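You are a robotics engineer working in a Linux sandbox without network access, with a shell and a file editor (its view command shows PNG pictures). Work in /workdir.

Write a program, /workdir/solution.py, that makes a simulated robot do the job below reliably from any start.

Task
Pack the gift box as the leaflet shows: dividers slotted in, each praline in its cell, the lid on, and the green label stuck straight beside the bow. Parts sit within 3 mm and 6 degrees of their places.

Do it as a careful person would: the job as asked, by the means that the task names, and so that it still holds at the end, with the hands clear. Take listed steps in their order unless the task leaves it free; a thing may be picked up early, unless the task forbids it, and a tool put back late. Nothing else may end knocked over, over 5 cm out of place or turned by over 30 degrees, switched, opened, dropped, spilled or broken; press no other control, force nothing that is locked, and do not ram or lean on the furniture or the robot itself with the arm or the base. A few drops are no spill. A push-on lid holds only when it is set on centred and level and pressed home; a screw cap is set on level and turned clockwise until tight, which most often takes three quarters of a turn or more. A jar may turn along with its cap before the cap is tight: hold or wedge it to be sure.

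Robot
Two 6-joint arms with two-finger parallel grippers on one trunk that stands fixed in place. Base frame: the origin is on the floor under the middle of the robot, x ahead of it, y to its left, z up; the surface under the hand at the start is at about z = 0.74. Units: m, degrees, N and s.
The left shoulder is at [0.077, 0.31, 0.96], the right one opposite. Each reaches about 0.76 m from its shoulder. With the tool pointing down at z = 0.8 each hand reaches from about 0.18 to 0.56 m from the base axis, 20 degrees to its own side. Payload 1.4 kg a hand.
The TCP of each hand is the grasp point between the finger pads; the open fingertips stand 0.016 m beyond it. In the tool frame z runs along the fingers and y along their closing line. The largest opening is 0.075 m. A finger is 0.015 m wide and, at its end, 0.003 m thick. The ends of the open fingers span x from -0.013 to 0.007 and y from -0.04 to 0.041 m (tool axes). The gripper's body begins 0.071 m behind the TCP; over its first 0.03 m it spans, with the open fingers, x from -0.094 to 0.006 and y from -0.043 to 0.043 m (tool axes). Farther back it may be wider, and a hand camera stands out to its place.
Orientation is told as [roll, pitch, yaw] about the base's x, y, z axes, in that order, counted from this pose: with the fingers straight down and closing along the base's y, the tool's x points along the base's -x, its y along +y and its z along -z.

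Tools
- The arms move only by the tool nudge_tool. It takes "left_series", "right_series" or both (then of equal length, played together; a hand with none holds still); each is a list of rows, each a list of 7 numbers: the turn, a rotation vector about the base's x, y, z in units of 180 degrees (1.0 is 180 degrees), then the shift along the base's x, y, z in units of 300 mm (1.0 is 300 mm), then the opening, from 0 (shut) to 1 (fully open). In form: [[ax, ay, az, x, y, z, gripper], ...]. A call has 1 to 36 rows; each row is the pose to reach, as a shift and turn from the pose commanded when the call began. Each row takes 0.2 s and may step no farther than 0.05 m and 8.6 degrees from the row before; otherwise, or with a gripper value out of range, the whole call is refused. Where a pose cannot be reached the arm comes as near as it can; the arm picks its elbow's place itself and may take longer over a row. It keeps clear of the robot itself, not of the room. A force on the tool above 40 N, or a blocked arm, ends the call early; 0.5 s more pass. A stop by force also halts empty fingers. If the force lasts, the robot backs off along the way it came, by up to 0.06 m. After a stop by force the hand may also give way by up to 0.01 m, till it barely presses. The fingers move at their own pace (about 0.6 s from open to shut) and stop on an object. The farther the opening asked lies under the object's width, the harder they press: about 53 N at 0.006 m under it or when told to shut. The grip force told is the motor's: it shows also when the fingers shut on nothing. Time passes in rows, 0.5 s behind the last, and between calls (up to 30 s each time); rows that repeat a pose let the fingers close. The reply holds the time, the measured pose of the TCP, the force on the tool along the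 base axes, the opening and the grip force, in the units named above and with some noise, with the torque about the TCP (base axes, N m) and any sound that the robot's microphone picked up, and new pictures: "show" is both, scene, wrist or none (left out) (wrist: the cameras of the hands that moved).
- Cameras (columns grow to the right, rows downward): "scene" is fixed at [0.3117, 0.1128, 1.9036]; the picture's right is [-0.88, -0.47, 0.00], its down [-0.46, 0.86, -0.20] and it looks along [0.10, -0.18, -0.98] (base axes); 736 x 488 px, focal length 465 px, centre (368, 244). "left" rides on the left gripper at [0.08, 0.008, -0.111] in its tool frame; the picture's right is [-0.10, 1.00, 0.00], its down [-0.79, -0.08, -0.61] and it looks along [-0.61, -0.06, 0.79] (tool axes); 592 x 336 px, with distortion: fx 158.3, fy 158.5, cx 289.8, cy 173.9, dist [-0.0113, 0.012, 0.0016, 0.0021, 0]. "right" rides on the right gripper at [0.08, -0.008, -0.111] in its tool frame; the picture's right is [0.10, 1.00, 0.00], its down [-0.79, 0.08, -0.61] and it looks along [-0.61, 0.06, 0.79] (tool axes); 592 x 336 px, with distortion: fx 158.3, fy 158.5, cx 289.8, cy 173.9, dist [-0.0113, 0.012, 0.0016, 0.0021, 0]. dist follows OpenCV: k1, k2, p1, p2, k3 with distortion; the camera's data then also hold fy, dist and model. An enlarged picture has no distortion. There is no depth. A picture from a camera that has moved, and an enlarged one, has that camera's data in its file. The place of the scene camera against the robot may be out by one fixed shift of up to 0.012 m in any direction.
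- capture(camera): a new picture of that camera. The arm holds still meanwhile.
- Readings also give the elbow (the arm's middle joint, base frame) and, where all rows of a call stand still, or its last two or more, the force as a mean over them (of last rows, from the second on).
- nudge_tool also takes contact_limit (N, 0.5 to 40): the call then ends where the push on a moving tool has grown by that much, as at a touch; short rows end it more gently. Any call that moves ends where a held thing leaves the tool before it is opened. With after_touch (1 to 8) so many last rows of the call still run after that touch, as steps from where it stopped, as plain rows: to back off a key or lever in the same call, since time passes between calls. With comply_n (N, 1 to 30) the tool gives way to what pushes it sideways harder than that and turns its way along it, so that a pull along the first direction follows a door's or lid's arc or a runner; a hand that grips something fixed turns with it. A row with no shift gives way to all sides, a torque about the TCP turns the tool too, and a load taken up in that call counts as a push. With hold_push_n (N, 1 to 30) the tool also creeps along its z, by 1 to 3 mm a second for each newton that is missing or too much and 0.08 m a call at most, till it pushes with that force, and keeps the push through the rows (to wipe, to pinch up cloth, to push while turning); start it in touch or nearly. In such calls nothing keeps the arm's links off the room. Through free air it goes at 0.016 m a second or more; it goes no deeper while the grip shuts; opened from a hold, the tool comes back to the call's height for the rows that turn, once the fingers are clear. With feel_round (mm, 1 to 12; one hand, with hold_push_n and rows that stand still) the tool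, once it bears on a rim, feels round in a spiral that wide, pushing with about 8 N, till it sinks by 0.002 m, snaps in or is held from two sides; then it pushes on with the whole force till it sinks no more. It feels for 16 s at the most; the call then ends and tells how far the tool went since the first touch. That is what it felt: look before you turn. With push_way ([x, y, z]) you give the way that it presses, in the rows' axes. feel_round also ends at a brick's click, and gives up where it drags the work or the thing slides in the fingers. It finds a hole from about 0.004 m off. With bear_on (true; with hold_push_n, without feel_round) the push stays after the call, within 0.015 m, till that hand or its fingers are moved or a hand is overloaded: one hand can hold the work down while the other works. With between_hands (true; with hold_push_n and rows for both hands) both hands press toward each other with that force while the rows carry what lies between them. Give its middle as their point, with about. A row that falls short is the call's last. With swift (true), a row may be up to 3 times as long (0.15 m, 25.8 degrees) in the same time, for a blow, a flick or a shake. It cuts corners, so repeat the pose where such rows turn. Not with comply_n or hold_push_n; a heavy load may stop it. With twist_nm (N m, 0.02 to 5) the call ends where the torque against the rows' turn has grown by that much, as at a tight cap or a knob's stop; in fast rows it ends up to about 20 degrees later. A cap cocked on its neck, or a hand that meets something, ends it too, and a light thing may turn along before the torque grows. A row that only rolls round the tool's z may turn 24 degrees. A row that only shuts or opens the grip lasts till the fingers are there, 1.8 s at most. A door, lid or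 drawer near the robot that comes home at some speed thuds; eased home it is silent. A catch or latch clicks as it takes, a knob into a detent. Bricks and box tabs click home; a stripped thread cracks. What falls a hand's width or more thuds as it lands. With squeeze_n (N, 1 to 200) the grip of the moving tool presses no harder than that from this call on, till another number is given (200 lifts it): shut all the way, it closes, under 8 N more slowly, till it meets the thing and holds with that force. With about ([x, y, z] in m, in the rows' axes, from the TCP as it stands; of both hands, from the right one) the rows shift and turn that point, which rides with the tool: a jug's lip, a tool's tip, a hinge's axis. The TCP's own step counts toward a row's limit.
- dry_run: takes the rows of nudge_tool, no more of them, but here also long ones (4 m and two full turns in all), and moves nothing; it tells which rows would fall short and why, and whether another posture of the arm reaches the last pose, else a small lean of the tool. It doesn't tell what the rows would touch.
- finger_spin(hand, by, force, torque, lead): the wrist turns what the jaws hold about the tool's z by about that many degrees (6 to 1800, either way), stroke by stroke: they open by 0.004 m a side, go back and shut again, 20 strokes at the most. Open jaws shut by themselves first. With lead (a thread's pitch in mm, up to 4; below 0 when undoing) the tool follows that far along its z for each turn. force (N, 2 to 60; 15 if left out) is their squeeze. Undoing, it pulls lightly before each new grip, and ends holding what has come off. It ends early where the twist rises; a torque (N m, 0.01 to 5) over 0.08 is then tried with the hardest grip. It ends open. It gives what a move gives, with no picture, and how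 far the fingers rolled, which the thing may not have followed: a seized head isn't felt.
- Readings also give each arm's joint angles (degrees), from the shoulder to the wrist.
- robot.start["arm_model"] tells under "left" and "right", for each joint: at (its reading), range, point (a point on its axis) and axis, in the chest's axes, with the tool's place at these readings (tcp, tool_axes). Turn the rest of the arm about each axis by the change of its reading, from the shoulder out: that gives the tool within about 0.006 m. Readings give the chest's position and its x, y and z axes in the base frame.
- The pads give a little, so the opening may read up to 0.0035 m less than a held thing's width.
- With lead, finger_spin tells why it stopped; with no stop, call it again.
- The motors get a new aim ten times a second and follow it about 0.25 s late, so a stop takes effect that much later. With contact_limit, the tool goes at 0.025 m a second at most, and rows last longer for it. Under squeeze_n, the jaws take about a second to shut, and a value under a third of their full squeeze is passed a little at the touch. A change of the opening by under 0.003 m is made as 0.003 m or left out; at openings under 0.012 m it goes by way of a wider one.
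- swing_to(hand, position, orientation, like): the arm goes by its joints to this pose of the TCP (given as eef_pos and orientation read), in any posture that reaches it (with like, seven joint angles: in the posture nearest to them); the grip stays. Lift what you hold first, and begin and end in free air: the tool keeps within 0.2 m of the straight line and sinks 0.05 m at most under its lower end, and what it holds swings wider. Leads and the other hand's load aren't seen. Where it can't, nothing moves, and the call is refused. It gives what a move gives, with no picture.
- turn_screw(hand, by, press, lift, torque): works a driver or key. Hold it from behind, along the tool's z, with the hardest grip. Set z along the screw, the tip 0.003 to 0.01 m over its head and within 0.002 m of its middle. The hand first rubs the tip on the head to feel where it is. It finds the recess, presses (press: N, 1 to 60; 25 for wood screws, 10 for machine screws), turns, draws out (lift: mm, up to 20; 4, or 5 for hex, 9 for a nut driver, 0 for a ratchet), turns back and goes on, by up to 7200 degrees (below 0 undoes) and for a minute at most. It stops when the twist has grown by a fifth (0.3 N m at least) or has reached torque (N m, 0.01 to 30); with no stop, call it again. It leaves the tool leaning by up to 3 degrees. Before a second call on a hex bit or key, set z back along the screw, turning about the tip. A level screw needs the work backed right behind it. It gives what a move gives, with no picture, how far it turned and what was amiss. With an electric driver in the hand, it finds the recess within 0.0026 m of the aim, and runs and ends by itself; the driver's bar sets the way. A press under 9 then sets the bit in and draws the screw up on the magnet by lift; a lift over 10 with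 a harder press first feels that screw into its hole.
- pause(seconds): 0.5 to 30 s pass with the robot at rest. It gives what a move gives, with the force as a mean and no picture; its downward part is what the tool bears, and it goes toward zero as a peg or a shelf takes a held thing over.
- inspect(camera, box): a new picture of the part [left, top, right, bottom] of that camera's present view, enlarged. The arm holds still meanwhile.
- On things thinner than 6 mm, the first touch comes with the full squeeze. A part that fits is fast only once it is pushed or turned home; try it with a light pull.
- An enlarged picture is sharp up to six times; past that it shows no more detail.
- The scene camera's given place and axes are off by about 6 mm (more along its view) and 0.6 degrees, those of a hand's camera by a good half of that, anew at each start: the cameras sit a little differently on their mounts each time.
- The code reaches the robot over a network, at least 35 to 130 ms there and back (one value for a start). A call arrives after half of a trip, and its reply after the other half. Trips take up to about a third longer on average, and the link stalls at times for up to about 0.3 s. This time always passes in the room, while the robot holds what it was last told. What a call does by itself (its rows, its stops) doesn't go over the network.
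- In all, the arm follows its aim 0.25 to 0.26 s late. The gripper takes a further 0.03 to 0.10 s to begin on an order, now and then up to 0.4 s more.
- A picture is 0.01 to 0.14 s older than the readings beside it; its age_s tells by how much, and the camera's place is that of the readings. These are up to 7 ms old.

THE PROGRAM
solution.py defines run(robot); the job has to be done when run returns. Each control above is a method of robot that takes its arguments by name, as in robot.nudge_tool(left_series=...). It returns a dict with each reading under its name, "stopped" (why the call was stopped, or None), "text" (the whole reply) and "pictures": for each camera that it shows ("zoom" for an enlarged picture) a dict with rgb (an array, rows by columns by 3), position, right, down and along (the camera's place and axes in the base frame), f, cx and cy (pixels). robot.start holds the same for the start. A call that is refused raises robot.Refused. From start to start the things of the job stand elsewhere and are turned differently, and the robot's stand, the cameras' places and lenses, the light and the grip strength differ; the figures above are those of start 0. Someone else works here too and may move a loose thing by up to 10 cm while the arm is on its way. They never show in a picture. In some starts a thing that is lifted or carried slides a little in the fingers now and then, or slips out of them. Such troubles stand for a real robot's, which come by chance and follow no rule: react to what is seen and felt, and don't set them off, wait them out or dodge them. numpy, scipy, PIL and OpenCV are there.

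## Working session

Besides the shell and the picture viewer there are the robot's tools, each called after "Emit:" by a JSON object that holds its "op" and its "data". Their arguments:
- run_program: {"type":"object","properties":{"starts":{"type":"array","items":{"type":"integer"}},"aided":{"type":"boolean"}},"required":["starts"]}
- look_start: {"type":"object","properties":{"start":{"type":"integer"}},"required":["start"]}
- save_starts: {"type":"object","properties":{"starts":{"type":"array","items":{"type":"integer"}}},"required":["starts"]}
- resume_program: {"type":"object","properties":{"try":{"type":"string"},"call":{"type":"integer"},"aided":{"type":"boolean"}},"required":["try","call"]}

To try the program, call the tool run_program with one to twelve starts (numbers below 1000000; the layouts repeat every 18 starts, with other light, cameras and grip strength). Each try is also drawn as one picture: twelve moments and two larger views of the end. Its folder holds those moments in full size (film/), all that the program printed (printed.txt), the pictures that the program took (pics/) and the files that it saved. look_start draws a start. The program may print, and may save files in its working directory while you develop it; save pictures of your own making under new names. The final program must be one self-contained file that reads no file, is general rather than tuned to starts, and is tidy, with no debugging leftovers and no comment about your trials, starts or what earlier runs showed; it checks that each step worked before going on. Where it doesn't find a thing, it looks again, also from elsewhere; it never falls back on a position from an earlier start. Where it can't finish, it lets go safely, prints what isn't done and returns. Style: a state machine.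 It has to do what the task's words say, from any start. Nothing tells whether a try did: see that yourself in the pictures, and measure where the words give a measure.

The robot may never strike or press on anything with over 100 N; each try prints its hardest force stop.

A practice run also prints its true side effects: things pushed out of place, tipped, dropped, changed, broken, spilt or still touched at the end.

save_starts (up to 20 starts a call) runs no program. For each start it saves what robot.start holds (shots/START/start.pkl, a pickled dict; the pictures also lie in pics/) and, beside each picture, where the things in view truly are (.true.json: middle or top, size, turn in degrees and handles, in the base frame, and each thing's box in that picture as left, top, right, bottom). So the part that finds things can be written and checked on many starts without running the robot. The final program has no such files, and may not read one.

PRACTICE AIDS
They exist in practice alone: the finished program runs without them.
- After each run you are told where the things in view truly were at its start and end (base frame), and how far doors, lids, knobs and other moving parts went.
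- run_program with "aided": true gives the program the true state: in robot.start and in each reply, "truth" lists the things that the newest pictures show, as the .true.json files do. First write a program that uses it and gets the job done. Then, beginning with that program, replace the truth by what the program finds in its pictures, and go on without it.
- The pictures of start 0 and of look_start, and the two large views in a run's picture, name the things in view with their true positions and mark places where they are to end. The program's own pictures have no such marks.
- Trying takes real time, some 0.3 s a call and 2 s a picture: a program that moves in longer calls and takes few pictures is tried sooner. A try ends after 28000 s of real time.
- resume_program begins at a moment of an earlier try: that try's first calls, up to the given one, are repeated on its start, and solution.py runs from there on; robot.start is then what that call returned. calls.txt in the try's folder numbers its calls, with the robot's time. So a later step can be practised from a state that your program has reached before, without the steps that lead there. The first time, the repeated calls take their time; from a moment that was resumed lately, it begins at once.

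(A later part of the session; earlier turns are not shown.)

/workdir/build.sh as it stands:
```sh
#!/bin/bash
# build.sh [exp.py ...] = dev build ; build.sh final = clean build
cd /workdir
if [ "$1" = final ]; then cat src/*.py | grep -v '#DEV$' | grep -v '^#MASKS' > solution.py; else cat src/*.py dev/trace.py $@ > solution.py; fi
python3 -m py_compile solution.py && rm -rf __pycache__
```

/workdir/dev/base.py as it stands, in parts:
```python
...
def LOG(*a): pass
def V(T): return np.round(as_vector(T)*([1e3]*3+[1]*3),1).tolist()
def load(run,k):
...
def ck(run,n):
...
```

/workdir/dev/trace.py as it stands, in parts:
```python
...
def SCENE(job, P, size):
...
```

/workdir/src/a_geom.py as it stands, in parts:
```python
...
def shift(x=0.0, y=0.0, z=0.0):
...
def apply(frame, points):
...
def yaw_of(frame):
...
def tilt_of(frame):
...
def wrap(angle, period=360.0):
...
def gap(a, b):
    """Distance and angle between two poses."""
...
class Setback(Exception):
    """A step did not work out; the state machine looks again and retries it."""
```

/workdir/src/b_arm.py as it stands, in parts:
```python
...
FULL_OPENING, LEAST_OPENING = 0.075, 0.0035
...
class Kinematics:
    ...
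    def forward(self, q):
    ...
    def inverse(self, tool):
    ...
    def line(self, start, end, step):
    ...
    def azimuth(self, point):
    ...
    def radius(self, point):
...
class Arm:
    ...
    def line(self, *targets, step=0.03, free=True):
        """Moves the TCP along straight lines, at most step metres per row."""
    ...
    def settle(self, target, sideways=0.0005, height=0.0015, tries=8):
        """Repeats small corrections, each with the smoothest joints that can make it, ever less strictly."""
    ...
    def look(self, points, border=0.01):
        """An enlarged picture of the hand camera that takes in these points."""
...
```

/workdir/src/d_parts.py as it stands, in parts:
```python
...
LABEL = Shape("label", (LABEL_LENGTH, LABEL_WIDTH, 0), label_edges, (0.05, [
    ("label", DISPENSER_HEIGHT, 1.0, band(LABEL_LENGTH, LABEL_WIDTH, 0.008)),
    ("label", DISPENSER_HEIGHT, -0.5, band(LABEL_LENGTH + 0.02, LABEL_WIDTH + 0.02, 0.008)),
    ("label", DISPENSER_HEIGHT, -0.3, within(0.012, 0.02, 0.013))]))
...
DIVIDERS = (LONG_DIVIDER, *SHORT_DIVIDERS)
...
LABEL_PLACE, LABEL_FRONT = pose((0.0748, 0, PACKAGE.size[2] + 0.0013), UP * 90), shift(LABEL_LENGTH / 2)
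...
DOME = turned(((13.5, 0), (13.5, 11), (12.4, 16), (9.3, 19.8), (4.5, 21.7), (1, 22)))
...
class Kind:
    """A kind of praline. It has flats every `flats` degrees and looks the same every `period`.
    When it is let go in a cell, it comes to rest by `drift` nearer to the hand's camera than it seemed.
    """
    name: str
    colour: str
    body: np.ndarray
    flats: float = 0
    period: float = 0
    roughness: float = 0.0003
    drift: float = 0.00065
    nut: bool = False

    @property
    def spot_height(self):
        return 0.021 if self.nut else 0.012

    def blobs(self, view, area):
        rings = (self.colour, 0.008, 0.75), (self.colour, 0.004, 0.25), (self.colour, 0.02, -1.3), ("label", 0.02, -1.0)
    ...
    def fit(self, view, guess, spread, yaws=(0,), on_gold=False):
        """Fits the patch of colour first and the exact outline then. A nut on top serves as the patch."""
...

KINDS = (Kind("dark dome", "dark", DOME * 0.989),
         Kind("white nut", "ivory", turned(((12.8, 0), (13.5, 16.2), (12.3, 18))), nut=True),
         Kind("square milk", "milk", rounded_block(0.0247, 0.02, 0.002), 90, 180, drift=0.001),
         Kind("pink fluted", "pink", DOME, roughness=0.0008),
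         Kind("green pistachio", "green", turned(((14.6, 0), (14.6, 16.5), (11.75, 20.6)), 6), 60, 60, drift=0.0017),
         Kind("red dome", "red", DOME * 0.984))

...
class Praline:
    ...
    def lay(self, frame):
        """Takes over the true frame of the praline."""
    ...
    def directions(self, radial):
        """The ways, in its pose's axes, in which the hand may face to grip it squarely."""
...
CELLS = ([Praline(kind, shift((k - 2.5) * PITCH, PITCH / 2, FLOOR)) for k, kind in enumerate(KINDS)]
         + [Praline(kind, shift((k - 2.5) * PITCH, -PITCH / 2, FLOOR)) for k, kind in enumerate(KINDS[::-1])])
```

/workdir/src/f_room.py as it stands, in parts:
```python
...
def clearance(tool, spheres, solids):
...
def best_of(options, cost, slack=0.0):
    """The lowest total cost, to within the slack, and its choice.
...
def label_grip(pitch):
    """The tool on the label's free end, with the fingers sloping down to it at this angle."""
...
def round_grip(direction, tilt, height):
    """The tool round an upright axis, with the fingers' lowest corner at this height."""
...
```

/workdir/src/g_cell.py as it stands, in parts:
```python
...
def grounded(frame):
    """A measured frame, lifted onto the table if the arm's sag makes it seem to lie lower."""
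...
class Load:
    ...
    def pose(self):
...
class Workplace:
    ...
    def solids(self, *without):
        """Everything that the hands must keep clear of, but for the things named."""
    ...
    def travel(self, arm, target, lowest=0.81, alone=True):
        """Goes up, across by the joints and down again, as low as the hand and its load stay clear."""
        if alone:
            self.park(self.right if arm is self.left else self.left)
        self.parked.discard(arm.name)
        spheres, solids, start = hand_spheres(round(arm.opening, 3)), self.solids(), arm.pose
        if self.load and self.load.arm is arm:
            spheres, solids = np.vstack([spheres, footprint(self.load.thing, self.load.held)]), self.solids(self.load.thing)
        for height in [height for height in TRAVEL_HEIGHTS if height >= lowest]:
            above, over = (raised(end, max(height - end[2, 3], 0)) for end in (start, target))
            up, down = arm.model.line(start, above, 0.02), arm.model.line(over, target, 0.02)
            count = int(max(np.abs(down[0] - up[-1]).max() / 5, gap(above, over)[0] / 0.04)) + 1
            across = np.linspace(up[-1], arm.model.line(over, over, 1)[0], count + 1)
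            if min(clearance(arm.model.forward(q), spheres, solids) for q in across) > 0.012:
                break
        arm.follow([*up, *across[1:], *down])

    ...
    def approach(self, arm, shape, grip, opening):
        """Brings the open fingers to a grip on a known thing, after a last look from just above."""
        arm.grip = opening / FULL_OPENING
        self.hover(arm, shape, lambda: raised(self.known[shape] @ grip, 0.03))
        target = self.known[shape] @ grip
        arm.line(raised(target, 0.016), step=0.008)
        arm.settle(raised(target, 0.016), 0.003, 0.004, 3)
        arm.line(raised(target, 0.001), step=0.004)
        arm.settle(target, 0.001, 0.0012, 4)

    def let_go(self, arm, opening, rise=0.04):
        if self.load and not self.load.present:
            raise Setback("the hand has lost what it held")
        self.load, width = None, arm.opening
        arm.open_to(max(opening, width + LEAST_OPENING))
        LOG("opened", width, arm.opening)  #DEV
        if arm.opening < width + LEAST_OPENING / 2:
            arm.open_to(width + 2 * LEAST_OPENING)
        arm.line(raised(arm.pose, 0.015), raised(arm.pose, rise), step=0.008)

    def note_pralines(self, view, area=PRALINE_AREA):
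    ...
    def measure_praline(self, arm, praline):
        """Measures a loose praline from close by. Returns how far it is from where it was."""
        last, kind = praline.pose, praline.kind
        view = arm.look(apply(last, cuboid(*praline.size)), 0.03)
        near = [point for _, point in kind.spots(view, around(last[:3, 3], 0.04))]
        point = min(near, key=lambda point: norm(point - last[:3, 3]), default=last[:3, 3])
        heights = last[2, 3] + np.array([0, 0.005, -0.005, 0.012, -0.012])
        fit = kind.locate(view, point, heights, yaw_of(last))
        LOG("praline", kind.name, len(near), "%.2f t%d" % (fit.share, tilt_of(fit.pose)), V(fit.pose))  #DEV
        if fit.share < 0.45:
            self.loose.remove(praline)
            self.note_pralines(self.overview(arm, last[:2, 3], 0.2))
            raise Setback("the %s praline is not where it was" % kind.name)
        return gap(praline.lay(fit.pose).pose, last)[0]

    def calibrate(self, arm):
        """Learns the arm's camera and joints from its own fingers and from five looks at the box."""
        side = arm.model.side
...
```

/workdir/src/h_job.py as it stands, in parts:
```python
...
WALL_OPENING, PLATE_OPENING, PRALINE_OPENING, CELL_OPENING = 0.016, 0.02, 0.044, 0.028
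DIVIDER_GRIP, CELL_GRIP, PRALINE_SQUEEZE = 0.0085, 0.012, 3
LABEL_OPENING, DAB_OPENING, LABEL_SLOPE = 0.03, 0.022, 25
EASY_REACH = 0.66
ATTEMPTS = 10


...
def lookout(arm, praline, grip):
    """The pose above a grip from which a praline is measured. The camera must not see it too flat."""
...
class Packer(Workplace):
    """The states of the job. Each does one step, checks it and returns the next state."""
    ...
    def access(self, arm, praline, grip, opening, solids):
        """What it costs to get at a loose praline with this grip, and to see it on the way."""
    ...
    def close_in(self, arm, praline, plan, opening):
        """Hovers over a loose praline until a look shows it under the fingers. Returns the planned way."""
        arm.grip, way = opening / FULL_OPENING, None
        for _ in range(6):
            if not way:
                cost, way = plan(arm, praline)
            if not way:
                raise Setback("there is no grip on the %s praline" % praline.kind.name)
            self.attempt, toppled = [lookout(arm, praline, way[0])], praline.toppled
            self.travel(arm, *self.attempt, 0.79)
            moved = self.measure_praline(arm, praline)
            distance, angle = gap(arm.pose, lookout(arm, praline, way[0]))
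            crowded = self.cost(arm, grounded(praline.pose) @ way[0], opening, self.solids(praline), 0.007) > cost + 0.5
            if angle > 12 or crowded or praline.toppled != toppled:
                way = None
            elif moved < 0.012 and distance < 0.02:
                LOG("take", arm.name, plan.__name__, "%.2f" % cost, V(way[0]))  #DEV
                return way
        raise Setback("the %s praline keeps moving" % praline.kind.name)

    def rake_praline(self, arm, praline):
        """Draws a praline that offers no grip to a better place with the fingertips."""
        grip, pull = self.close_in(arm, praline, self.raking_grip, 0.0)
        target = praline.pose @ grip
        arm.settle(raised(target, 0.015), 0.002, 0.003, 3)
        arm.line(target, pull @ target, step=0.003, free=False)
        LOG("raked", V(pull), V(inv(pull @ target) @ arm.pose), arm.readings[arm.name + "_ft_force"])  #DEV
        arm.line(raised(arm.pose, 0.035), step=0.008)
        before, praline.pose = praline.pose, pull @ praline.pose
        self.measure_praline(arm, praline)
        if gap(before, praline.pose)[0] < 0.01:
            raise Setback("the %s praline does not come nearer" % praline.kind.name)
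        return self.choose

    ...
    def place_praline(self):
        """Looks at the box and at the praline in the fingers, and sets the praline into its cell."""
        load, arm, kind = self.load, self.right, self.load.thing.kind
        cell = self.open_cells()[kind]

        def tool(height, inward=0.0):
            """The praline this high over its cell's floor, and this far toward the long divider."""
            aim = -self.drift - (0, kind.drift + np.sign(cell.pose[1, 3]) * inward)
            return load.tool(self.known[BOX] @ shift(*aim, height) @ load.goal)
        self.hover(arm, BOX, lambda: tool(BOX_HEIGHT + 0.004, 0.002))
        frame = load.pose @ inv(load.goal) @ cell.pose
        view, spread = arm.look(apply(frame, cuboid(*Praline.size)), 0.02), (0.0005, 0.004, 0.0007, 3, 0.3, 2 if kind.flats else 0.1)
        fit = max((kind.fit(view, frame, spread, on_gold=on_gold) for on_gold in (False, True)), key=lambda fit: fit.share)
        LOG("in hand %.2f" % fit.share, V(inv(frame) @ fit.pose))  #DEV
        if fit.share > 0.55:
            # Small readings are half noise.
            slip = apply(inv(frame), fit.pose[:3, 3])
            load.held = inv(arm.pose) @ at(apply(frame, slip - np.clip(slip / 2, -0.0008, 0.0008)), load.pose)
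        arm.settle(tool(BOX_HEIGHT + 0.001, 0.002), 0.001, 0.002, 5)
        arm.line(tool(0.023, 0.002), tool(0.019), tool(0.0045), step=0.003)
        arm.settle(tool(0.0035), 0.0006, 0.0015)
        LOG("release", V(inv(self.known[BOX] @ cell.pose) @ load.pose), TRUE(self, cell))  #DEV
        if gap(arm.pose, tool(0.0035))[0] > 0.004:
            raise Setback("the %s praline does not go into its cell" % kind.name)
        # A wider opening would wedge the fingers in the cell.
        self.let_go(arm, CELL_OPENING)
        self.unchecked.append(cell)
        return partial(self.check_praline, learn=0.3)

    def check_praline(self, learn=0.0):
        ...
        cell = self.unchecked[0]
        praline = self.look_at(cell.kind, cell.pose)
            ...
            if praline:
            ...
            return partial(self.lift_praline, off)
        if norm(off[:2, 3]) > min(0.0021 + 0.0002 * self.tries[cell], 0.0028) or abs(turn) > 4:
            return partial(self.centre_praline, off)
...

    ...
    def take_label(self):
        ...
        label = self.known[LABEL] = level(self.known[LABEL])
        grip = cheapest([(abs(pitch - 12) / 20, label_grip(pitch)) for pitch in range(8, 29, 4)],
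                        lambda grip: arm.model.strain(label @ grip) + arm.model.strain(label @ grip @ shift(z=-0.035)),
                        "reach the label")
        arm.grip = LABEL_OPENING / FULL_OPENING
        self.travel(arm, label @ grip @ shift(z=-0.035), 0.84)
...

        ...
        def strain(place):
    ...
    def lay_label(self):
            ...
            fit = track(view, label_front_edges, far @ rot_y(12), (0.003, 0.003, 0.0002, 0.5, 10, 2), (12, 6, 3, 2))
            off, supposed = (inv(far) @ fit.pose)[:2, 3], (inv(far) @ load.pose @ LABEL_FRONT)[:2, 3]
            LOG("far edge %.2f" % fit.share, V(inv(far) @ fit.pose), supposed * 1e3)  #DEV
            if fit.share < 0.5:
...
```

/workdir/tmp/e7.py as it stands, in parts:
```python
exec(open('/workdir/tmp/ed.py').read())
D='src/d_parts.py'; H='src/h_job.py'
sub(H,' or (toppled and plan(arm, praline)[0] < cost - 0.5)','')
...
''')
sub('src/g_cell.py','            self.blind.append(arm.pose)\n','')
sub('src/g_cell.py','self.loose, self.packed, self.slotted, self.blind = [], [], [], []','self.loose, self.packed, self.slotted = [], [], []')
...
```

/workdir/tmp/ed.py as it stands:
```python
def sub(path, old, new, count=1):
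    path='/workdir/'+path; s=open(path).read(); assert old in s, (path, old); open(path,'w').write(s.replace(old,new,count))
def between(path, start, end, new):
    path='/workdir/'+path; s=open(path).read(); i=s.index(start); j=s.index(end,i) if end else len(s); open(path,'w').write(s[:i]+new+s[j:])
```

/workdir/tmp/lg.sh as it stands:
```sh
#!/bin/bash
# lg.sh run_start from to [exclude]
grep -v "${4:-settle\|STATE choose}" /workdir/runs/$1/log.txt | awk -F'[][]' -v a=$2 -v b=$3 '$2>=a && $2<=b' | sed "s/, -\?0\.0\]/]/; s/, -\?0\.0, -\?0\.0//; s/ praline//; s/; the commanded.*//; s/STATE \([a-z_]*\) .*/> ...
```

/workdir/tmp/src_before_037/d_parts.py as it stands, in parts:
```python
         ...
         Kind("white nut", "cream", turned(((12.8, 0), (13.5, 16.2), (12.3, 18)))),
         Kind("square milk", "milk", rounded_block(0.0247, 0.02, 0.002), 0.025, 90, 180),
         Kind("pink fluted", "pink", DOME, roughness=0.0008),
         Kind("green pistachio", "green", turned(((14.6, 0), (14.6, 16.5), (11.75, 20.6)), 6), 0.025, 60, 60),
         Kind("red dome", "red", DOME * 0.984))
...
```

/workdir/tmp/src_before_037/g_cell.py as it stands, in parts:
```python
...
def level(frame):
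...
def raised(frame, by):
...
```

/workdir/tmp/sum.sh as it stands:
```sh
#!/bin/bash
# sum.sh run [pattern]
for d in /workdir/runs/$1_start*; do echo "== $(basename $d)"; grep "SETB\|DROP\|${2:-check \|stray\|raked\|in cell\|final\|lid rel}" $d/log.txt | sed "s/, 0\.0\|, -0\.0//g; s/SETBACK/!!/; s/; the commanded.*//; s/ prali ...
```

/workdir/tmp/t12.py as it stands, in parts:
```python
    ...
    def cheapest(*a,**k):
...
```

```bash
cd /workdir && grep "^\[57[1-4]\]\|^\[61[7-9]\]\|^\[62[0-4]\]\|^\[63[5-9]\]\|^\[64[01]\]" runs/039_start110/log.txt | grep -v settle | cut -c1-150; ls runs/039_start110/ck6[12]*; cat > tmp/t22.py <<'E'
exec(open('/workdir/dev/base.py').read())
job=ck('039_start110',624); job=job[0] if isinstance(job,tuple) else job
job=ck('039_start110',619); job=job[0] if isinstance(job,tuple) else job
print({k.name:V(v) for k,v in job.known.items()},[(p.kind.name,V(p.pose),tilt_of(p.lean)) for p in job.loose])
p=[p for p in job.loose if p.kind.name[0]=='g'][0]; solids=job.solids(p)
for arm in (job.left,job.right):
    radial=arm.model.azimuth(p.pose[:3,3])-yaw_of(p.pose)
    for d in p.directions(radial):
        print(arm.name,'%4d'%wrap(d-radial),' '.join('%4.1f/%4.1f'%(arm.model.strain(p.pose@round_grip(d,t,.007)),job.access(arm,p,round_grip(d,t,.007),PRALINE_OPENING,solids)) for t in range(20,56,5)))
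E
python3 tmp/t22.py | sed 's/ inf/  - /g'
```

```text
[573] praline green pistachio 1 0.76 t0 [632.7, -34.8, 734.6, 0.2, 0.2, -3.8]
[573] SETBACK there is no grip on the green pistachio praline
[573] STATE recover 1300.5 1278
[619] praline green pistachio 1 0.92 t0 [632.7, -38.1, 734.5, -0.1, 0.7, -4.4]
[619] SETBACK there is no grip on the green pistachio praline
[619] STATE recover 1484.1 1778
[624] STATE choose 1490.8 1781
[624] STATE take_praline 1490.8 1781
[624] SETBACK there is no way to reach a praline
[624] STATE recover 1490.8 1781
[635] STATE choose 1513.8 1795
[635] STATE take_praline 1513.8 1795
[637] praline green pistachio 1 0.98 t1 [631.3, -37.4, 735.3, 0.9, 1.1, -3.9]
[639] praline green pistachio 1 0.96 t1 [630.2, -41.8, 735.0, 0.9, 0.7, 55.5]
[641] praline green pistachio 1 0.97 t1 [629.6, -41.1, 736.6, 1.1, 0.5, 56.0]
[641] take left fetch_grip 0.94 [0.0, 8.5, 22.6, 100.8, 100.8, -41.8]
runs/039_start110/ck613.pkl
runs/039_start110/ck616.pkl
runs/039_start110/ck619.pkl
runs/039_start110/ck624.pkl
runs/039_start110/ck628.pkl
{'box': [365.2, -160.5, 742.9, 1.0, -0.1, 150.4], 'rack': [486.2, -455.8, 737.2, -0.5, 1.0, -16.2], 'lid': [686.4, -202.1, 738.6, 0.0, 0.0, -86.0], 'label': [504.3, 377.5, 812.4, 0.0, 0.0, 8.8]} [('green pistachio', [632.9, -38.1, 734.5, 0.0, 0.0, -4.4], 0.0), ('green pistachio', [632.8, -34.8, 734.6, 0.0, 0.0, -3.8], 0.0)]
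left  116   - /  -    - /  -    - /  -    - /  -    - /  -    - /  -    - /  -    - /  - 
left  176   - /  -    - /  -    - /  -    - /  -    - /  -    - /  -    - /  -    - /  - 
left -123   - /  -    - /  -    - /  -    - /  -    - /  -    - /  -    - /  -    - /  - 
left  -63   - /  -    - /  -    - /  -    - /  -    - /  -    - /  -    - /  -    - /  - 
left   -3   - /  -    - /  -    - /  -    - /  -   0.6/  -   0.1/  -   0.0/  -   0.0/  - 
left   56   - /  -    - /  -    - /  -    - /  -    - /  -    - /  -    - /  -    - /  - 
right   60   - /  -    - /  -    - /  -    - /  -    - /  -    - /  -    - /  -    - /  - 
right  120   - /  -    - /  -    - /  -    - /  -    - /  -    - /  -    - /  -    - /  - 
right -179   - /  -    - /  -    - /  -    - /  -    - /  -    - /  -    - /  -    - /  - 
right -119   - /  -    - /  -    - /  -    - /  -    - /  -    - /  -    - /  -    - /  - 
right  -59   - /  -    - /  -    - /  -    - /  -    - /  -    - /  -    - /  -    - /  - 
right    0   - /  -    - /  -    - /  -   0.8/  -   0.1/  -   0.0/  -   0.0/  -   0.0/  - 
```

```bash
cd /workdir && tmp/pr.sh 039_start111 | grep -v "reach label" | tail -9 | cut -c1-420; echo; tmp/pr.sh 039_start124 | sed -n 3,5p | cut -c1-400; echo; tmp/pr.sh 039_start108 | sed -n 1,3p | cut -c1-300;  tmp/pr.sh 039_start110 | sed -n 1,3p | cut -c1-300; W=150 tmp/lg.sh 039_start114 28 56 | tail -12; W=150 tmp/lg.sh 039_start123 100 116 "settle" | tail -8
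```

```text
 427:dar .99/t0@484,116 >l.fetc 0.00 437:dar 1/t0@314,29 >r.pack 0.01 455:look dar 1.00/t0 chk 0.0,0.7,0.3 ,0,8)
 458:red 1/t0@540,160 >l.fetc 0.00 470:red .99/t0@311,29 >r.pack 0.05 473:!!stopped in row 9 (right hand): held thing left tool; t
 485:red 1/t0@356,-13 >r.fetc 0.00 494:red 1/t0@310,30 >r.pack 0.01 510:look red 1.00/t0 chk -0.9,0.7,0.0 
 513:squ 1/t0@481,217 515:squ .97/t0@481,218 >l.fetc 0.84 526:squ 1/t0@313,31 >r.pack 0.05 545:look squ 1.00/t0 chk -0.3,0.8,0.9 ,0,0)
 548:pin .96/t0@568,33 >l.fetc 0.37 560:pin .99/t0@314,31 >r.pack 0.03 581:look pin 1.00/t0 chk 0.3,-0.5,-0.5 ,0,22)
 584:whi .85/t0@661,149 >l.fetc 0.69 595:whi .90/t0@343,30 >r.pack 0.02 614:look whi 0.79/t0 chk -0.6,1.5,1.3 ,0,22)
 617:gre .86/t0@619,28 >l.fetc 0.73 628:gre .94/t6@315,32 630:gre .93/t5@314,33 632:gre .93/t5@313,33 634:gre .95/t6@313,34 636:gre .92/t5@313,33 638:gre .91/t5@313,34 638:!!green pistachio keeps moving
 644:gre .96/t0@312,33 >r.pack 0.46 660:look gre 1.00/t0 chk -0.5,-1.0,0.6 


 312:red .90/t0@526,281 >l.fetc 0.00 322:red .99/t0@312,29 >r.pack 0.13 338:look red 1.00/t0 chk -0.5,-0.5,0.0 
 341:pin .98/t0@540,155 >l.fetc 0.00 352:pin .99/t0@314,30 >r.pack 0.04 357:!!stopped in row 7 (right hand): held thing left tool; t
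 370:pin .96/t0@313,33 >l.fetc 0.00 380:pin .99/t0@314,31 >r.pack 0.04 394:look pin 1.00/t0 chk 0.7,-0.5,-0.6 ,0,30)

 234:squ 1/t0@319,149 236:squ 1/t0@320,149 >l.fetc 0.07 247:squ 1/t0@310,27 >r.pack 0.54 264:look squ 1.00/t0 chk -0.8,-0.5,-0.0 ,0,1)
 267:dar 1/t0@373,109 >l.fetc 0.00 277:dar 1/t0@311,23 >r.pack 0.05 294:look dar 1.00/t0 chk 0.1,-1.8,-1.3 ,0,9)
 297:whi .20/t0@438,240(0sp) 299:!!white nut is not where it was
 228:dar 1/t0@431,105 230:dar 1/t0@430,103 >l.fetc 0.00 242:dar 1/t0@312,32 >r.pack 0.01 259:look dar 1.00/t0 chk 0.8,-1.9,-1.7 ,0,-8)
 262:squ .51/t24@452,-346 264:squ .18/t0@448,-344(0sp) 266:!!square milk is not where it was
 273:squ .99/t1@548,158 275:squ .98/t0@547,156 >l.fetc 0.05 286:squ 1/t0@308,33 >r.pack 0.53 302:look squ 1.00/t0 chk -1.0,-0.4,-0.4 ,0,0)
[37] opened 0.002 0.0162
[39] measure box 0.78 [368.0, -161.3, 741.3, -0.5, -0.5, 150.2]
[39] >calibrate_left
[45] mount 0.99 [0.1, -1.8, -5.5, 0.2, -0.0, -0.2]
[47] recognise box 0.83 0.60 [384.7, -198.0, 752.7, -3.4, 8.4, 151.0]
[49] recognise box 0.92 0.57 [381.4, -196.9, 761.9, -1.1, 5.8, 149.3]
[51] recognise box 0.75 0.67 [376.9, -190.9, 757.1, -5.0, 4.5, 151.1]
[53] recognise box 0.78 0.29 [421.6, -217.5, 757.1, 5.8, 5.6, 149.4]
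[55] recognise box 0.85 0.62 [376.4, -192.3, 757.8, -4.4, 5.4, 150.8]
[55] calibrated left [ 0.72  1.01  1.39  2.72  0.84 -0.48] [371.1, -165.7, 740.0, 150.1] 7.4
[55] SETBACK the looks at the box do not agree
[55] >recover
[102] measure box 0.92 [369.1, -141.1, 740.3, -0.4, -0.6, 149.5]
[107] measure box 0.91 [368.2, -142.1, 740.6, -0.4, -0.4, 149.8]
[111] entered [1.7, 1.1, 18.2, -0.1, -0.1, 0.2] -1.0 -1.0
[112] swept [1.5, -0.1, 12.1, -0.0, -0.2] [-0.5, -0.8, 4.5]
[113] height [2.4, 0.5, 8.9, -0.1, -0.2, 0.1] [-0.9, 0.2, 2.4]
[113] SETBACK a divider stands 9 mm high
[113] >recover
```

```bash
cd /workdir && python3 - <<'E'
exec(open('tmp/ed.py').read())
sub('src/g_cell.py','''            if min(clearance(arm.model.forward(q), spheres, solids) for q in across) > 0.012:
                break
''','''            # The farther the arm reaches out, the more it sags on its way.
            if all(clearance(tool, spheres, solids) > 0.012 + 0.12 * max(arm.model.radius(tool[:3, 3]) - 0.45, 0)
                   for tool in map(arm.model.forward, across)):
                break
''')
sub('src/g_cell.py','''        if fit.share < 0.45:
            self.loose.remove(praline)''','''        if fit.share < 0.55:
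            self.loose.remove(praline)''')
sub('src/g_cell.py','''        return gap(praline.lay(fit.pose).pose, last)[0]
''','''        praline.lay(fit.pose)
        self.loose = [other for other in self.loose if other is praline or gap(other.pose, praline.pose)[0] > 0.02]
        return gap(praline.pose, last)[0]
''')
between('src/h_job.py','        arm.grip, way = opening / FULL_OPENING, None','    def rake_praline','''        arm.grip = opening / FULL_OPENING
        cost, way = plan(arm, praline)
        for _ in range(6):
            self.attempt, toppled = [lookout(arm, praline, way[0])], praline.toppled
            self.travel(arm, *self.attempt, 0.79)
            moved = self.measure_praline(arm, praline)
            crowded = self.cost(arm, grounded(praline.pose) @ way[0], opening, self.solids(praline), 0.007) > cost + 0.5
            if crowded or praline.toppled != toppled or gap(arm.pose, lookout(arm, praline, way[0]))[1] > 12:
                cost, way = plan(arm, praline)
            if not way:
                raise Setback("there is no grip on the %s praline" % praline.kind.name)
            distance, angle = gap(arm.pose, lookout(arm, praline, way[0]))
            if moved < 0.012 and distance < 0.02 and angle < 12:
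                LOG("take", arm.name, plan.__name__, "%.2f" % cost, V(way[0]))  #DEV
                return way
        raise Setback("the %s praline keeps moving" % praline.kind.name)

''')
sub('src/h_job.py','''        arm.line(tool(0.023, 0.002), tool(0.019), tool(0.0045), step=0.003)
        arm.settle(tool(0.0035), 0.0006, 0.0015)''','''        # The joints' play keeps the praline a little on the side that it came from.
        arm.line(tool(0.023, 0.002), tool(0.019, -0.0005), tool(0.0045, -0.0005), step=0.003)
        arm.settle(tool(0.0035, -0.0005), 0.0006, 0.0015)''')
sub('src/h_job.py','min(0.0021 + 0.0002 * self.tries[cell], 0.0028)','min(0.0019 + 0.0003 * self.tries[cell], 0.0028)')
sub('src/d_parts.py','drift: float = 0.00065','drift: float = 0.0012')
sub('src/d_parts.py','Kind("dark dome", "dark", DOME * 0.989)','Kind("dark dome", "dark", DOME * 0.989, drift=0.0003)')
sub('src/d_parts.py',', 90, 180, drift=0.001)',', 90, 180)')
sub('src/d_parts.py','DOME, roughness=0.0008)','DOME, roughness=0.0008, drift=0.0009)')
sub('src/d_parts.py',', 60, 60, drift=0.0017)',', 60, 60)')
sub('src/d_parts.py','"red", DOME * 0.984)','"red", DOME * 0.984, drift=0.0006)')
between('src/h_job.py','        grip = cheapest([(abs(pitch - 12) / 20, label_grip(pitch))','        arm.grip = LABEL_OPENING','''        grip = cheapest([(abs(pitch - 12) / 20, label_grip(pitch)) for pitch in range(8, 61, 4)],
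                        lambda grip: sum(self.cost(arm, label @ grip @ shift(z=-back), LABEL_OPENING, self.solids(LABEL), 0.02)
                                         for back in (0, 0.035)), "reach the label")
''')
sub('src/h_job.py','''            off, supposed = (inv(far) @ fit.pose)[:2, 3], (inv(far) @ load.pose @ LABEL_FRONT)[:2, 3]
''','''            off, supposed = (inv(far) @ fit.pose)[:2, 3] - (LABEL_CREEP, 0), (inv(far) @ load.pose @ LABEL_FRONT)[:2, 3]
''')
sub('src/h_job.py','''LABEL_OPENING, DAB_OPENING, LABEL_SLOPE = 0.03, 0.022, 25
''','''LABEL_OPENING, DAB_OPENING, LABEL_SLOPE = 0.03, 0.022, 25
# The fingers draw the label back by this much as they leave it.
LABEL_CREEP = 0.0009
''')
E
cat > tmp/t23.py <<'E'
exec(open('/workdir/dev/base.py').read())
for d in sorted(glob.glob('/workdir/runs/039_*')):
    cks=sorted(glob.glob(d+'/ck*.pkl')); job=ck(d.split('/')[-1],int(cks[-1][-7:-4])); self=job[0] if isinstance(job,tuple) else job
    arm=self.left; label=level(self.known[LABEL])
    c,p=best_of([(abs(pitch - 12) / 20, pitch) for pitch in range(8, 61, 4)],lambda p: sum(self.cost(arm, label @ label_grip(p) @ shift(z=-back), LABEL_OPENING, self.solids(LABEL), 0.02) for back in (0, 0.035)))
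    print(d[-3:],c,p, np.round(arm.model.inverse(raised(label@label_grip(p[0]),.05))))
E
python3 tmp/t23.py; cat dev/exp_div.py dev/drop.py dev/exp_drop1.py
```

```text
108 0.6117220456916709 [20] [-21.  34. 138. -61.  71.  83.]
110 1.3293668354974568 [28] [-20.  19. 152. -52.  80.  85.]
111 2.7510672296073797 [56] [-21. -11. 150.   9.  78.  72.]
112 0.597960240504406 [20] [-15.  34. 138. -61.  76.  85.]
113 0.6510565783030707 [20] [-35.  29. 147. -59.  50.  72.]
114 1.4580844174410683 [28] [-25.  17. 155. -50.  63.  75.]
118 0.5934524222083943 [20] [-16.  34. 137. -61.  92.  91.]
119 1.1905639566089894 [28] [-14.  20. 149. -50.  82.  86.]
121 0.12351400782356634 [12] [-47.  44. 127. -64.  44.  77.]
122 0.5802709426470822 [20] [-11.  34. 138. -61. 108.  97.]
123 1.337546983714487 [28] [-19.  20. 152. -53.  93.  92.]
124 0.40408269617863485 [20] [-14.  38. 128. -56.  90.  90.]
_choose = Packer.choose
def choose(self):
    if len(self.slotted) == len(DIVIDERS):
        self.park(self.right); SCENE(self, self.known[BOX][:3, 3], .25); return None
    return _choose(self)
Packer.choose = choose
# dev only: lets things fall on purpose, to exercise the recovery code. DROPS = {(state, visit): (share of the path, least rows)}
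_send = Arm.send
def send(self, commands, **options):
    key = (DEV.get('state'), DEV.get('visits', {}).get(DEV.get('state')))
    if key in DROPS and self.grip == 0 and len(commands) >= DROPS[key][1]:
        share = DROPS.pop(key)[0]; k = int((len(commands) - 3) * share); width = self.opening
        poses = commands[:k + 3]; rows = []
        for i, p in enumerate(poses):
            rows.append([*rotation_vector(p @ inv(self.command)) / 180, *(p[:3, 3] - self.command[:3, 3]) / 0.3, 0. if i < k else min(1, (width + .012) / .075)])
        try:
            self.readings.update(self.robot.nudge_tool(**{self.name + '_series': np.array(rows).tolist()}))
        except self.robot.Refused as e:
            LOG('DROP refused', e); return _send(self, commands, **options)
        self.command = poses[-1]
        _send(self, [self.command])
        LOG('DROP', key, V(self.pose)); SCENE(None, self.pose[:3, 3] * (1, 1, 0) + UP * .75, .3)
        raise Setback('dropped on purpose')
    return _send(self, commands, **options)
Arm.send = send
DROPS = {('place_praline', 2): (.55, 12), ('place_praline', 5): (.7, 12), ('place_praline', 9): (.8, 12), ('place_praline', 13): (.65, 12), ('stage_praline', 4): (.5, 10)}
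```

```bash
cd /workdir && python3 - <<'E'
exec(open('tmp/ed.py').read())
sub('src/h_job.py','[(abs(pitch - 12) / 20, label_grip(pitch)) for pitch in range(8, 61, 4)]','[(((pitch - 12) / 14) ** 2, label_grip(pitch)) for pitch in range(8, 61, 4)]')
E
sed -i 's|abs(pitch - 12) / 20, pitch|((pitch - 12) / 14) ** 2, pitch|' tmp/t23.py; python3 tmp/t23.py; cat > dev/exp_label.py <<'E'
_choose = Packer.choose
def choose(self):
    if self.left.calibrated and not self.slotted:
        self.slotted = list(DIVIDERS); self.packed = list(CELLS)
    return _choose(self)
Packer.choose = choose
_aim = Packer.aim_label
def aim_label(self):
    SCENE(self, self.load.pose[:3, 3], .15); self.left.look(apply(self.load.pose, LABEL.corners), .02)
    return _aim(self)
Packer.aim_label = aim_label
E
./build.sh dev/exp_label.py
```

```text
108 0.5382526579365687 [20] [-21.  34. 138. -61.  71.  83.]
110 1.8354892844770485 [28] [-20.  19. 152. -52.  80.  85.]
111 6.574136282395709 [44] [-24. -13. 162. -12.  72.  72.]
112 0.5244908527493038 [20] [-15.  34. 138. -61.  76.  85.]
113 0.5775871905479686 [20] [-35.  29. 147. -59.  50.  72.]
114 1.867171444762799 [24] [-26.  22. 157. -61.  62.  76.]
118 0.5199830344532923 [20] [-16.  34. 137. -61.  92.  91.]
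119 1.4819927289660737 [24] [-14.  24. 151. -60.  82.  86.]
121 0.08163265306122448 [16] [-47.  40. 127. -55.  46.  74.]
122 0.5068015548919802 [20] [-11.  34. 138. -61. 108.  97.]
123 1.8436694326940788 [28] [-19.  20. 152. -53.  93.  92.]
124 0.33061330842353276 [20] [-14.  38. 128. -56.  90.  90.]
```

Emit:
{"op": "run_program", "data": {"starts": [129,132,147]}}

```text
start 129: the program ran to its end; ended at 397 s after 169 calls; force stops 0; side effects: none; picture: runs/040_start129/film.png
truly, at the start (base frame, m): praline box middle [0.392, -0.178, 0.756], turned -106.0 degrees; long divider middle [0.469, -0.505, 0.752], turned -114.0 degrees; short divider middle [0.433, -0.38, 0.752], turned -24.0 degrees; short divider middle [0.413, -0.425, 0.752], turned -24.0 degrees; short divider middle [0.393, -0.471, 0.752], turned -24.0 degrees; short divider middle [0.373, -0.517, 0.752], turned -24.0 degrees; short divider middle [0.352, -0.563, 0.752], turned -24.0 degrees; dark dome praline middle [0.488, 0.115, 0.756], turned 54.0 degrees; dark dome praline middle [0.478, 0.056, 0.756], turned -87.0 degrees; white nut praline middle [0.602, 0.215, 0.754], turned -90.0 degrees; white nut praline middle [0.665, 0.145, 0.749], turned -52.0 degrees; square milk praline middle [0.488, 0.216, 0.755], turned -90.0 degrees; square milk praline middle [0.488, 0.159, 0.755], turned -90.0 degrees; pink fluted praline middle [0.545, 0.102, 0.756], turned -90.0 degrees; pink fluted praline middle [0.57, 0.031, 0.756], turned -173.0 degrees; green pistachio praline middle [0.64, 0.085, 0.753], turned 68.0 degrees
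truly, at the end (base frame, m): praline box middle [0.366, -0.159, 0.756], turned 150.0 degrees; long divider middle [0.469, -0.505, 0.752], turned -114.0 degrees; short divider middle [0.433, -0.38, 0.752], turned -24.0 degrees; short divider middle [0.413, -0.425, 0.752], turned -24.0 degrees; short divider middle [0.393, -0.471, 0.752], turned -24.0 degrees; short divider middle [0.373, -0.517, 0.752], turned -24.0 degrees; short divider middle [0.352, -0.563, 0.752], turned -24.0 degrees; dark dome praline middle [0.488, 0.115, 0.756], turned 54.0 degrees; dark dome praline middle [0.478, 0.056, 0.756], turned -87.0 degrees; white nut praline middle [0.602, 0.215, 0.754], turned -90.0 degrees; white nut praline middle [0.665, 0.145, 0.749], turned -52.0 degrees; square milk praline middle [0.488, 0.216, 0.755], turned -90.0 degrees; square milk praline middle [0.488, 0.159, 0.755], turned -90.0 degrees; pink fluted praline middle [0.545, 0.102, 0.756], turned -90.0 degrees; pink fluted praline middle [0.57, 0.031, 0.756], turned -173.0 degrees; green pistachio praline middle [0.64, 0.085, 0.753], turned 68.0 degrees
The gift box is packed.

start 132: the program ran to its end; ended at 439 s after 179 calls; force stops 0; side effects: none; picture: runs/040_start132/film.png
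truly, at the start (base frame, m): praline box middle [0.467, -0.151, 0.756], turned -87.0 degrees; long divider middle [0.557, -0.431, 0.752], turned -83.0 degrees; short divider middle [0.462, -0.342, 0.752], turned 7.0 degrees; short divider middle [0.468, -0.391, 0.752], turned 7.0 degrees; short divider middle [0.474, -0.441, 0.752], turned 7.0 degrees; short divider middle [0.481, -0.491, 0.752], turned 7.0 degrees; short divider middle [0.487, -0.54, 0.752], turned 7.0 degrees; dark dome praline middle [0.385, 0.026, 0.751], turned 27.0 degrees; dark dome praline middle [0.385, -0.047, 0.751], turned -76.0 degrees; white nut praline middle [0.641, 0.244, 0.752], turned -64.0 degrees; white nut praline middle [0.622, 0.176, 0.754], turned 150.0 degrees; square milk praline middle [0.311, 0.191, 0.75], turned -114.0 degrees; square milk praline middle [0.416, 0.15, 0.75], turned 179.0 degrees; pink fluted praline middle [0.548, 0.113, 0.756], turned -90.0 degrees; pink fluted praline middle [0.565, 0.039, 0.756], turned -68.0 degrees; green pistachio praline middle [0.641, 0.123, 0.753], turned 49.0 degrees
truly, at the end (base frame, m): praline box middle [0.373, -0.16, 0.756], turned 149.0 degrees; long divider middle [0.557, -0.431, 0.752], turned -83.0 degrees; short divider middle [0.462, -0.342, 0.752], turned 7.0 degrees; short divider middle [0.468, -0.391, 0.752], turned 7.0 degrees; short divider middle [0.474, -0.441, 0.752], turned 7.0 degrees; short divider middle [0.481, -0.491, 0.752], turned 7.0 degrees; short divider middle [0.487, -0.54, 0.752], turned 7.0 degrees; dark dome praline middle [0.385, 0.026, 0.751], turned 27.0 degrees; dark dome praline middle [0.385, -0.047, 0.751], turned -76.0 degrees; white nut praline middle [0.641, 0.244,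 0.752], turned -64.0 degrees; white nut praline middle [0.622, 0.176, 0.754], turned 150.0 degrees; square milk praline middle [0.311, 0.191, 0.75], turned -114.0 degrees; square milk praline middle [0.416, 0.15, 0.75], turned 179.0 degrees; pink fluted praline middle [0.548, 0.113, 0.756], turned -90.0 degrees; pink fluted praline middle [0.565, 0.039, 0.756], turned -68.0 degrees; green pistachio praline middle [0.641, 0.123, 0.753], turned 49.0 degrees
The gift box is packed.

start 147: the program ran to its end; ended at 437 s after 187 calls; force stops 0; side effects: none; picture: runs/040_start147/film.png
truly, at the start (base frame, m): praline box middle [0.392, -0.178, 0.756], turned -106.0 degrees; long divider middle [0.469, -0.505, 0.752], turned -114.0 degrees; short divider middle [0.433, -0.38, 0.752], turned -24.0 degrees; short divider middle [0.413, -0.425, 0.752], turned -24.0 degrees; short divider middle [0.393, -0.471, 0.752], turned -24.0 degrees; short divider middle [0.373, -0.517, 0.752], turned -24.0 degrees; short divider middle [0.352, -0.563, 0.752], turned -24.0 degrees; dark dome praline middle [0.488, 0.115, 0.756], turned 54.0 degrees; dark dome praline middle [0.478, 0.056, 0.756], turned -87.0 degrees; white nut praline middle [0.602, 0.215, 0.754], turned -90.0 degrees; white nut praline middle [0.665, 0.145, 0.749], turned -52.0 degrees; square milk praline middle [0.488, 0.216, 0.755], turned -90.0 degrees; square milk praline middle [0.488, 0.159, 0.755], turned -90.0 degrees; pink fluted praline middle [0.545, 0.102, 0.756], turned -90.0 degrees; pink fluted praline middle [0.57, 0.031, 0.756], turned -173.0 degrees; green pistachio praline middle [0.64, 0.085, 0.753], turned 68.0 degrees
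truly, at the end (base frame, m): praline box middle [0.366, -0.158, 0.756], turned 150.0 degrees; long divider middle [0.469, -0.505, 0.752], turned -114.0 degrees; short divider middle [0.433, -0.38, 0.752], turned -24.0 degrees; short divider middle [0.413, -0.425, 0.752], turned -24.0 degrees; short divider middle [0.393, -0.471, 0.752], turned -24.0 degrees; short divider middle [0.373, -0.517, 0.752], turned -24.0 degrees; short divider middle [0.352, -0.563, 0.752], turned -24.0 degrees; dark dome praline middle [0.488, 0.115, 0.756], turned 54.0 degrees; dark dome praline middle [0.478, 0.056, 0.756], turned -87.0 degrees; white nut praline middle [0.602, 0.215, 0.754], turned -90.0 degrees; white nut praline middle [0.665, 0.145, 0.749], turned -52.0 degrees; square milk praline middle [0.488, 0.216, 0.755], turned -90.0 degrees; square milk praline middle [0.488, 0.159, 0.755], turned -90.0 degrees; pink fluted praline middle [0.545, 0.102, 0.756], turned -90.0 degrees; pink fluted praline middle [0.57, 0.031, 0.756], turned -173.0 degrees; green pistachio praline middle [0.64, 0.085, 0.753], turned 68.0 degrees
The gift box is packed.
```

```bash
cd /workdir && tmp/sum.sh 040 "final\|lid rel\|\] label\|far edge"; ls runs/040_start129/s*.png runs/040_start147/s*.png; python3 - <<'E'
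import cv2,glob,numpy as np,pickle
ims=[]
for s in (129,147,132):
    fs=sorted(glob.glob('/workdir/runs/040_start%d/s*.png'%s)); k=int(fs[0][-7:-4])
    d=pickle.load(open('/workdir/runs/040_start%d/v%03d.pkl'%(s,k+1),'rb'))
    vs=sorted(glob.glob('/workdir/runs/040_start%d/v*.pkl'%s)); e=pickle.load(open(vs[-1],'rb'))
    ims.append(np.hstack([cv2.resize(i,(500,300)) for i in (cv2.imread(fs[0]),d['pic']['rgb'][:,:,::-1],e['pic']['rgb'][:,:,::-1])]))
cv2.imwrite('/workdir/tmp/a.png',np.vstack(ims))
E
```

```text
== 040_start129
[83] lid rel [-2.6, -3.9, -1.8, -0.1, -0.1, -0.2] [-1.8, -1.2, 7.1]
[94] label 0.93 [-0.3, -3.4, 2.4, 0.1, 1.0] [-29.5, 11.1, -100.2, 100.2, -42.5]
[107] label in hand 0.90 [1.3, 3.2, -1.0, -0.8, 2.1, -0.2]
[113] label in hand 0.90 [-1.2, 0.9, -0.9, -0.1, 0.1, 0.2]
[118] label in hand 0.89 [-0.5, 0.3, -0.2, -0.2, 0.1]
[121] far edge 1.00 [0.1, -0.3, 18.4, -0.1] [-1.13  0.02]
[126] far edge 1.00 [1.1, -0.2, -0.2, 15.4] [-1.18 -0.19]
[133] far edge 1.00 [1.6, -0.7, -0.3, 13.2, -0.3] [-0.48 -0.16]
[139] far edge 1.00 [0.5, 0.7, -0.1, 0.1, 12.8] [-0.22  0.89]
[145] far edge 1.00 [0.9, -0.1, -0.2, 12.8, -0.1] [ 0.04 -0.28]
[167] final 0.97 [-0.4, 0.2, -0.2, -0.2, -0.1]
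== 040_start132
[55] !! the looks at the box do not agree
[105] lid rel [-4.7, -3.9, -1.3, -0.1, 0.1] [-1.8, -1.0, 9.1]
[116] label 0.87 [-1.2, -2.7, 1.0, 0.2, 1.3, 0.1] [-32.6, 6.5, -86.6, 86.6, -56.2]
[128] label in hand 0.91 [-7.2, -3.5, -3.8, 0.7, 1.4, 1.3]
[134] label in hand 0.91 [-1.7, 0.8, 0.1, 0.2]
[140] label in hand 0.90 [0.4, -0.6, -0.1, -0.1, -0.2]
[144] far edge 1.00 [0.1, 0.7, 0.1, 19.2, 0.2] [-0.87  0.13]
[148] far edge 1.00 [0.4, -0.8, -0.1, 16.9] [-1.45 -0.52]
[153] far edge 1.00 [1.1, -0.2, -0.2, 0.1, 14.0, 0.2] [-0.43 -0.33]
[177] final 0.98 [0.7, -0.6, -0.1, -0.2, -0.2, 0.1]
== 040_start147
[83] lid rel [-4.5, -4.3, -1.7, -0.2, 0.2] [-2.1, -1.5, 8.7]
[94] label 0.96 [-0.9, -3.0, 1.9, 0.3, 0.8, 0.1] [-29.5, 11.1, -100.2, 100.2, -42.5]
[105] label in hand 0.00 [-0.0]
[105] !! the label is not seen clearly in the fingers
[119] label 0.94 [-1.0, -3.1, 2.0, 0.5, 0.1] [-31.6, 8.5, -92.1, 92.1, -51.1]
[132] label in hand 0.90 [2.5, 5.3, -0.1, -0.1, 1.8, -0.3]
[141] label in hand 0.90 [-0.5, 0.4, -0.1, -0.1, -0.3, 0.2]
[146] label in hand 0.90 [-0.4, -0.3, 0.1, -0.2]
[152] far edge 1.00 [0.5, 0.2, 22.3, 0.2] [-0.86 -0.05]
[157] far edge 1.00 [-0.6, 1.2, 0.2, 0.2, 19.1, 0.5] [-1.59  0.85]
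[161] far edge 1.00 [0.4, 0.2, -0.1, 0.1, 14.6] [-1.06 -0.29]
[185] final 0.99 [-0.3, -0.1, 0.5, -0.2, -0.2, 0.6]
runs/040_start129/s102.png
runs/040_start129/s168.png
runs/040_start147/s100.png
runs/040_start147/s127.png
runs/040_start147/s186.png
```

View /workdir/tmp/a.png

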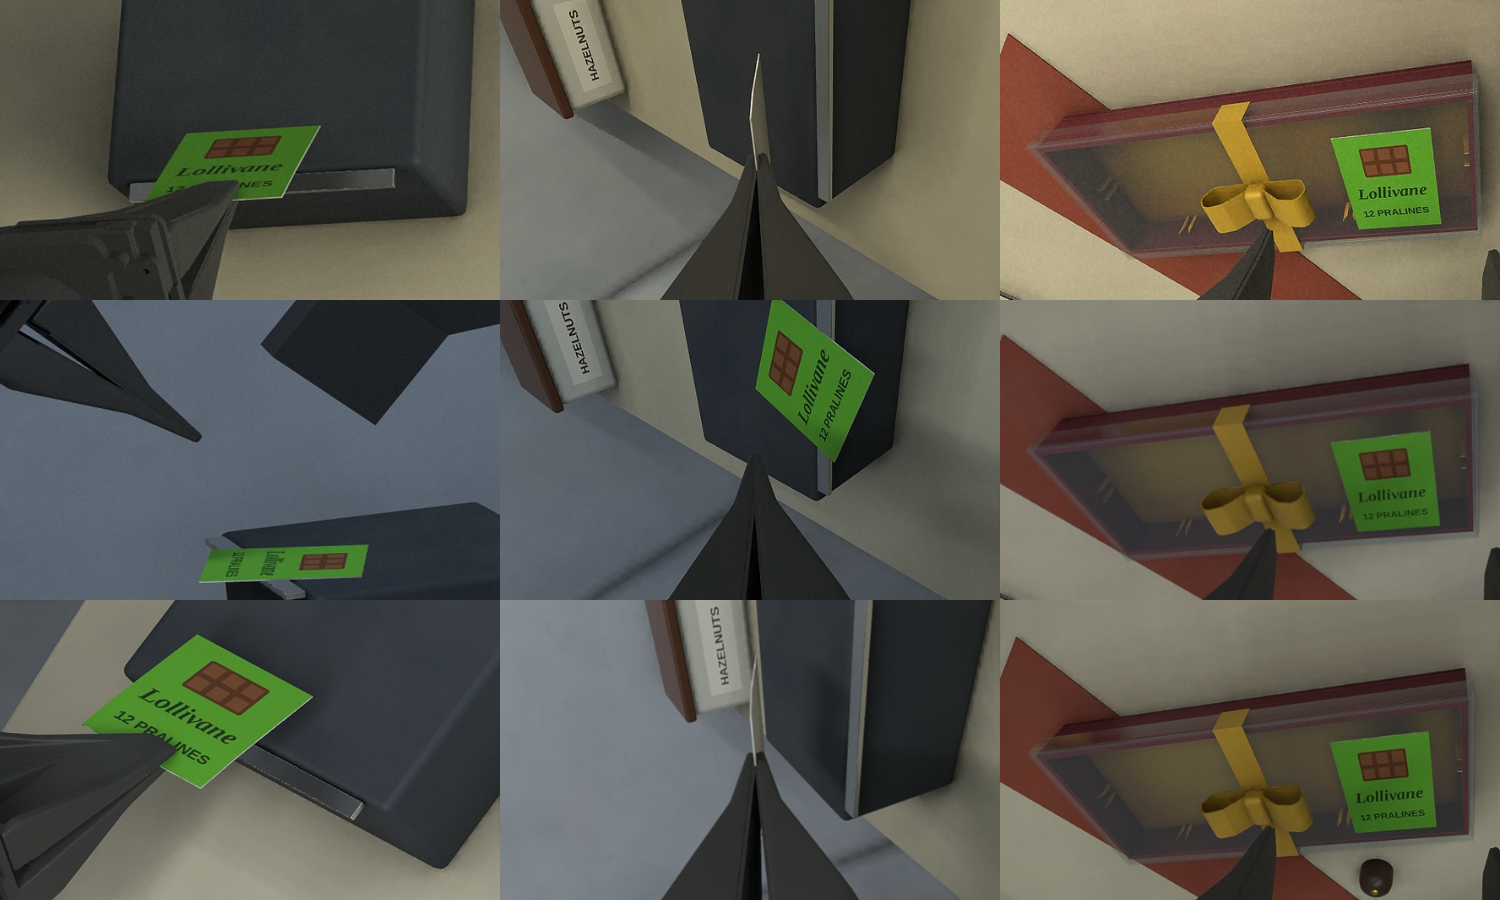

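```bash
cd /workdir && W=150 tmp/lg.sh 040_start147 88 127; W=150 tmp/lg.sh 040_start129 88 102; python3 tmp/show.py cols=3 scale=.85 raw=1 gain=1.4 040_start147:92,94,101,117,119 040_start129:94
```

```text
[90] recognise label 0.88 0.99 [373.8, 323.6, 816.7, 0.2, 1.2, -0.4]
[92] measure label 0.99 [373.1, 323.5, 816.1, 0.5, 0.4, -0.3]
[94] label 0.96 [-0.9, -3.0, 1.9, 0.3, 0.8, 0.1] [-29.5, -0.0, 11.1, -100.2, 100.2, -42.5]
[98] >aim_label
[104] measure closed box 0.73 [363.4, -161.3, 740.0, 0.7, -0.4, 150.2]
[104] ribbon 0.98 [0.2, 0.1, 0.0]
[105] label in hand 0.00 [-0.0, 0.0, 0.0]
[105] SETBACK the label is not seen clearly in the fingers
[105] >recover
[112] >take_label
[115] recognise label 0.87 0.99 [381.7, 316.7, 816.9, -0.2, 1.2, -22.6]
[117] measure label 0.98 [381.3, 315.9, 816.3, 0.3, 0.7, -22.6]
[119] label 0.94 [-1.0, -3.1, 2.0, -0.0, 0.5, 0.1] [-31.6, -0.0, 8.5, -92.1, 92.1, -51.1]
[126] >aim_label
[90] recognise label 0.95 0.98 [373.8, 321.7, 817.3, 0.6, 1.6, -0.7]
[92] measure label 0.99 [373.2, 321.7, 816.6, 0.4, 0.6, -0.6]
[94] label 0.93 [-0.3, -3.4, 2.4, 0.1, 1.0] [-29.5, -0.0, 11.1, -100.2, 100.2, -42.5]
[100] >aim_label
```

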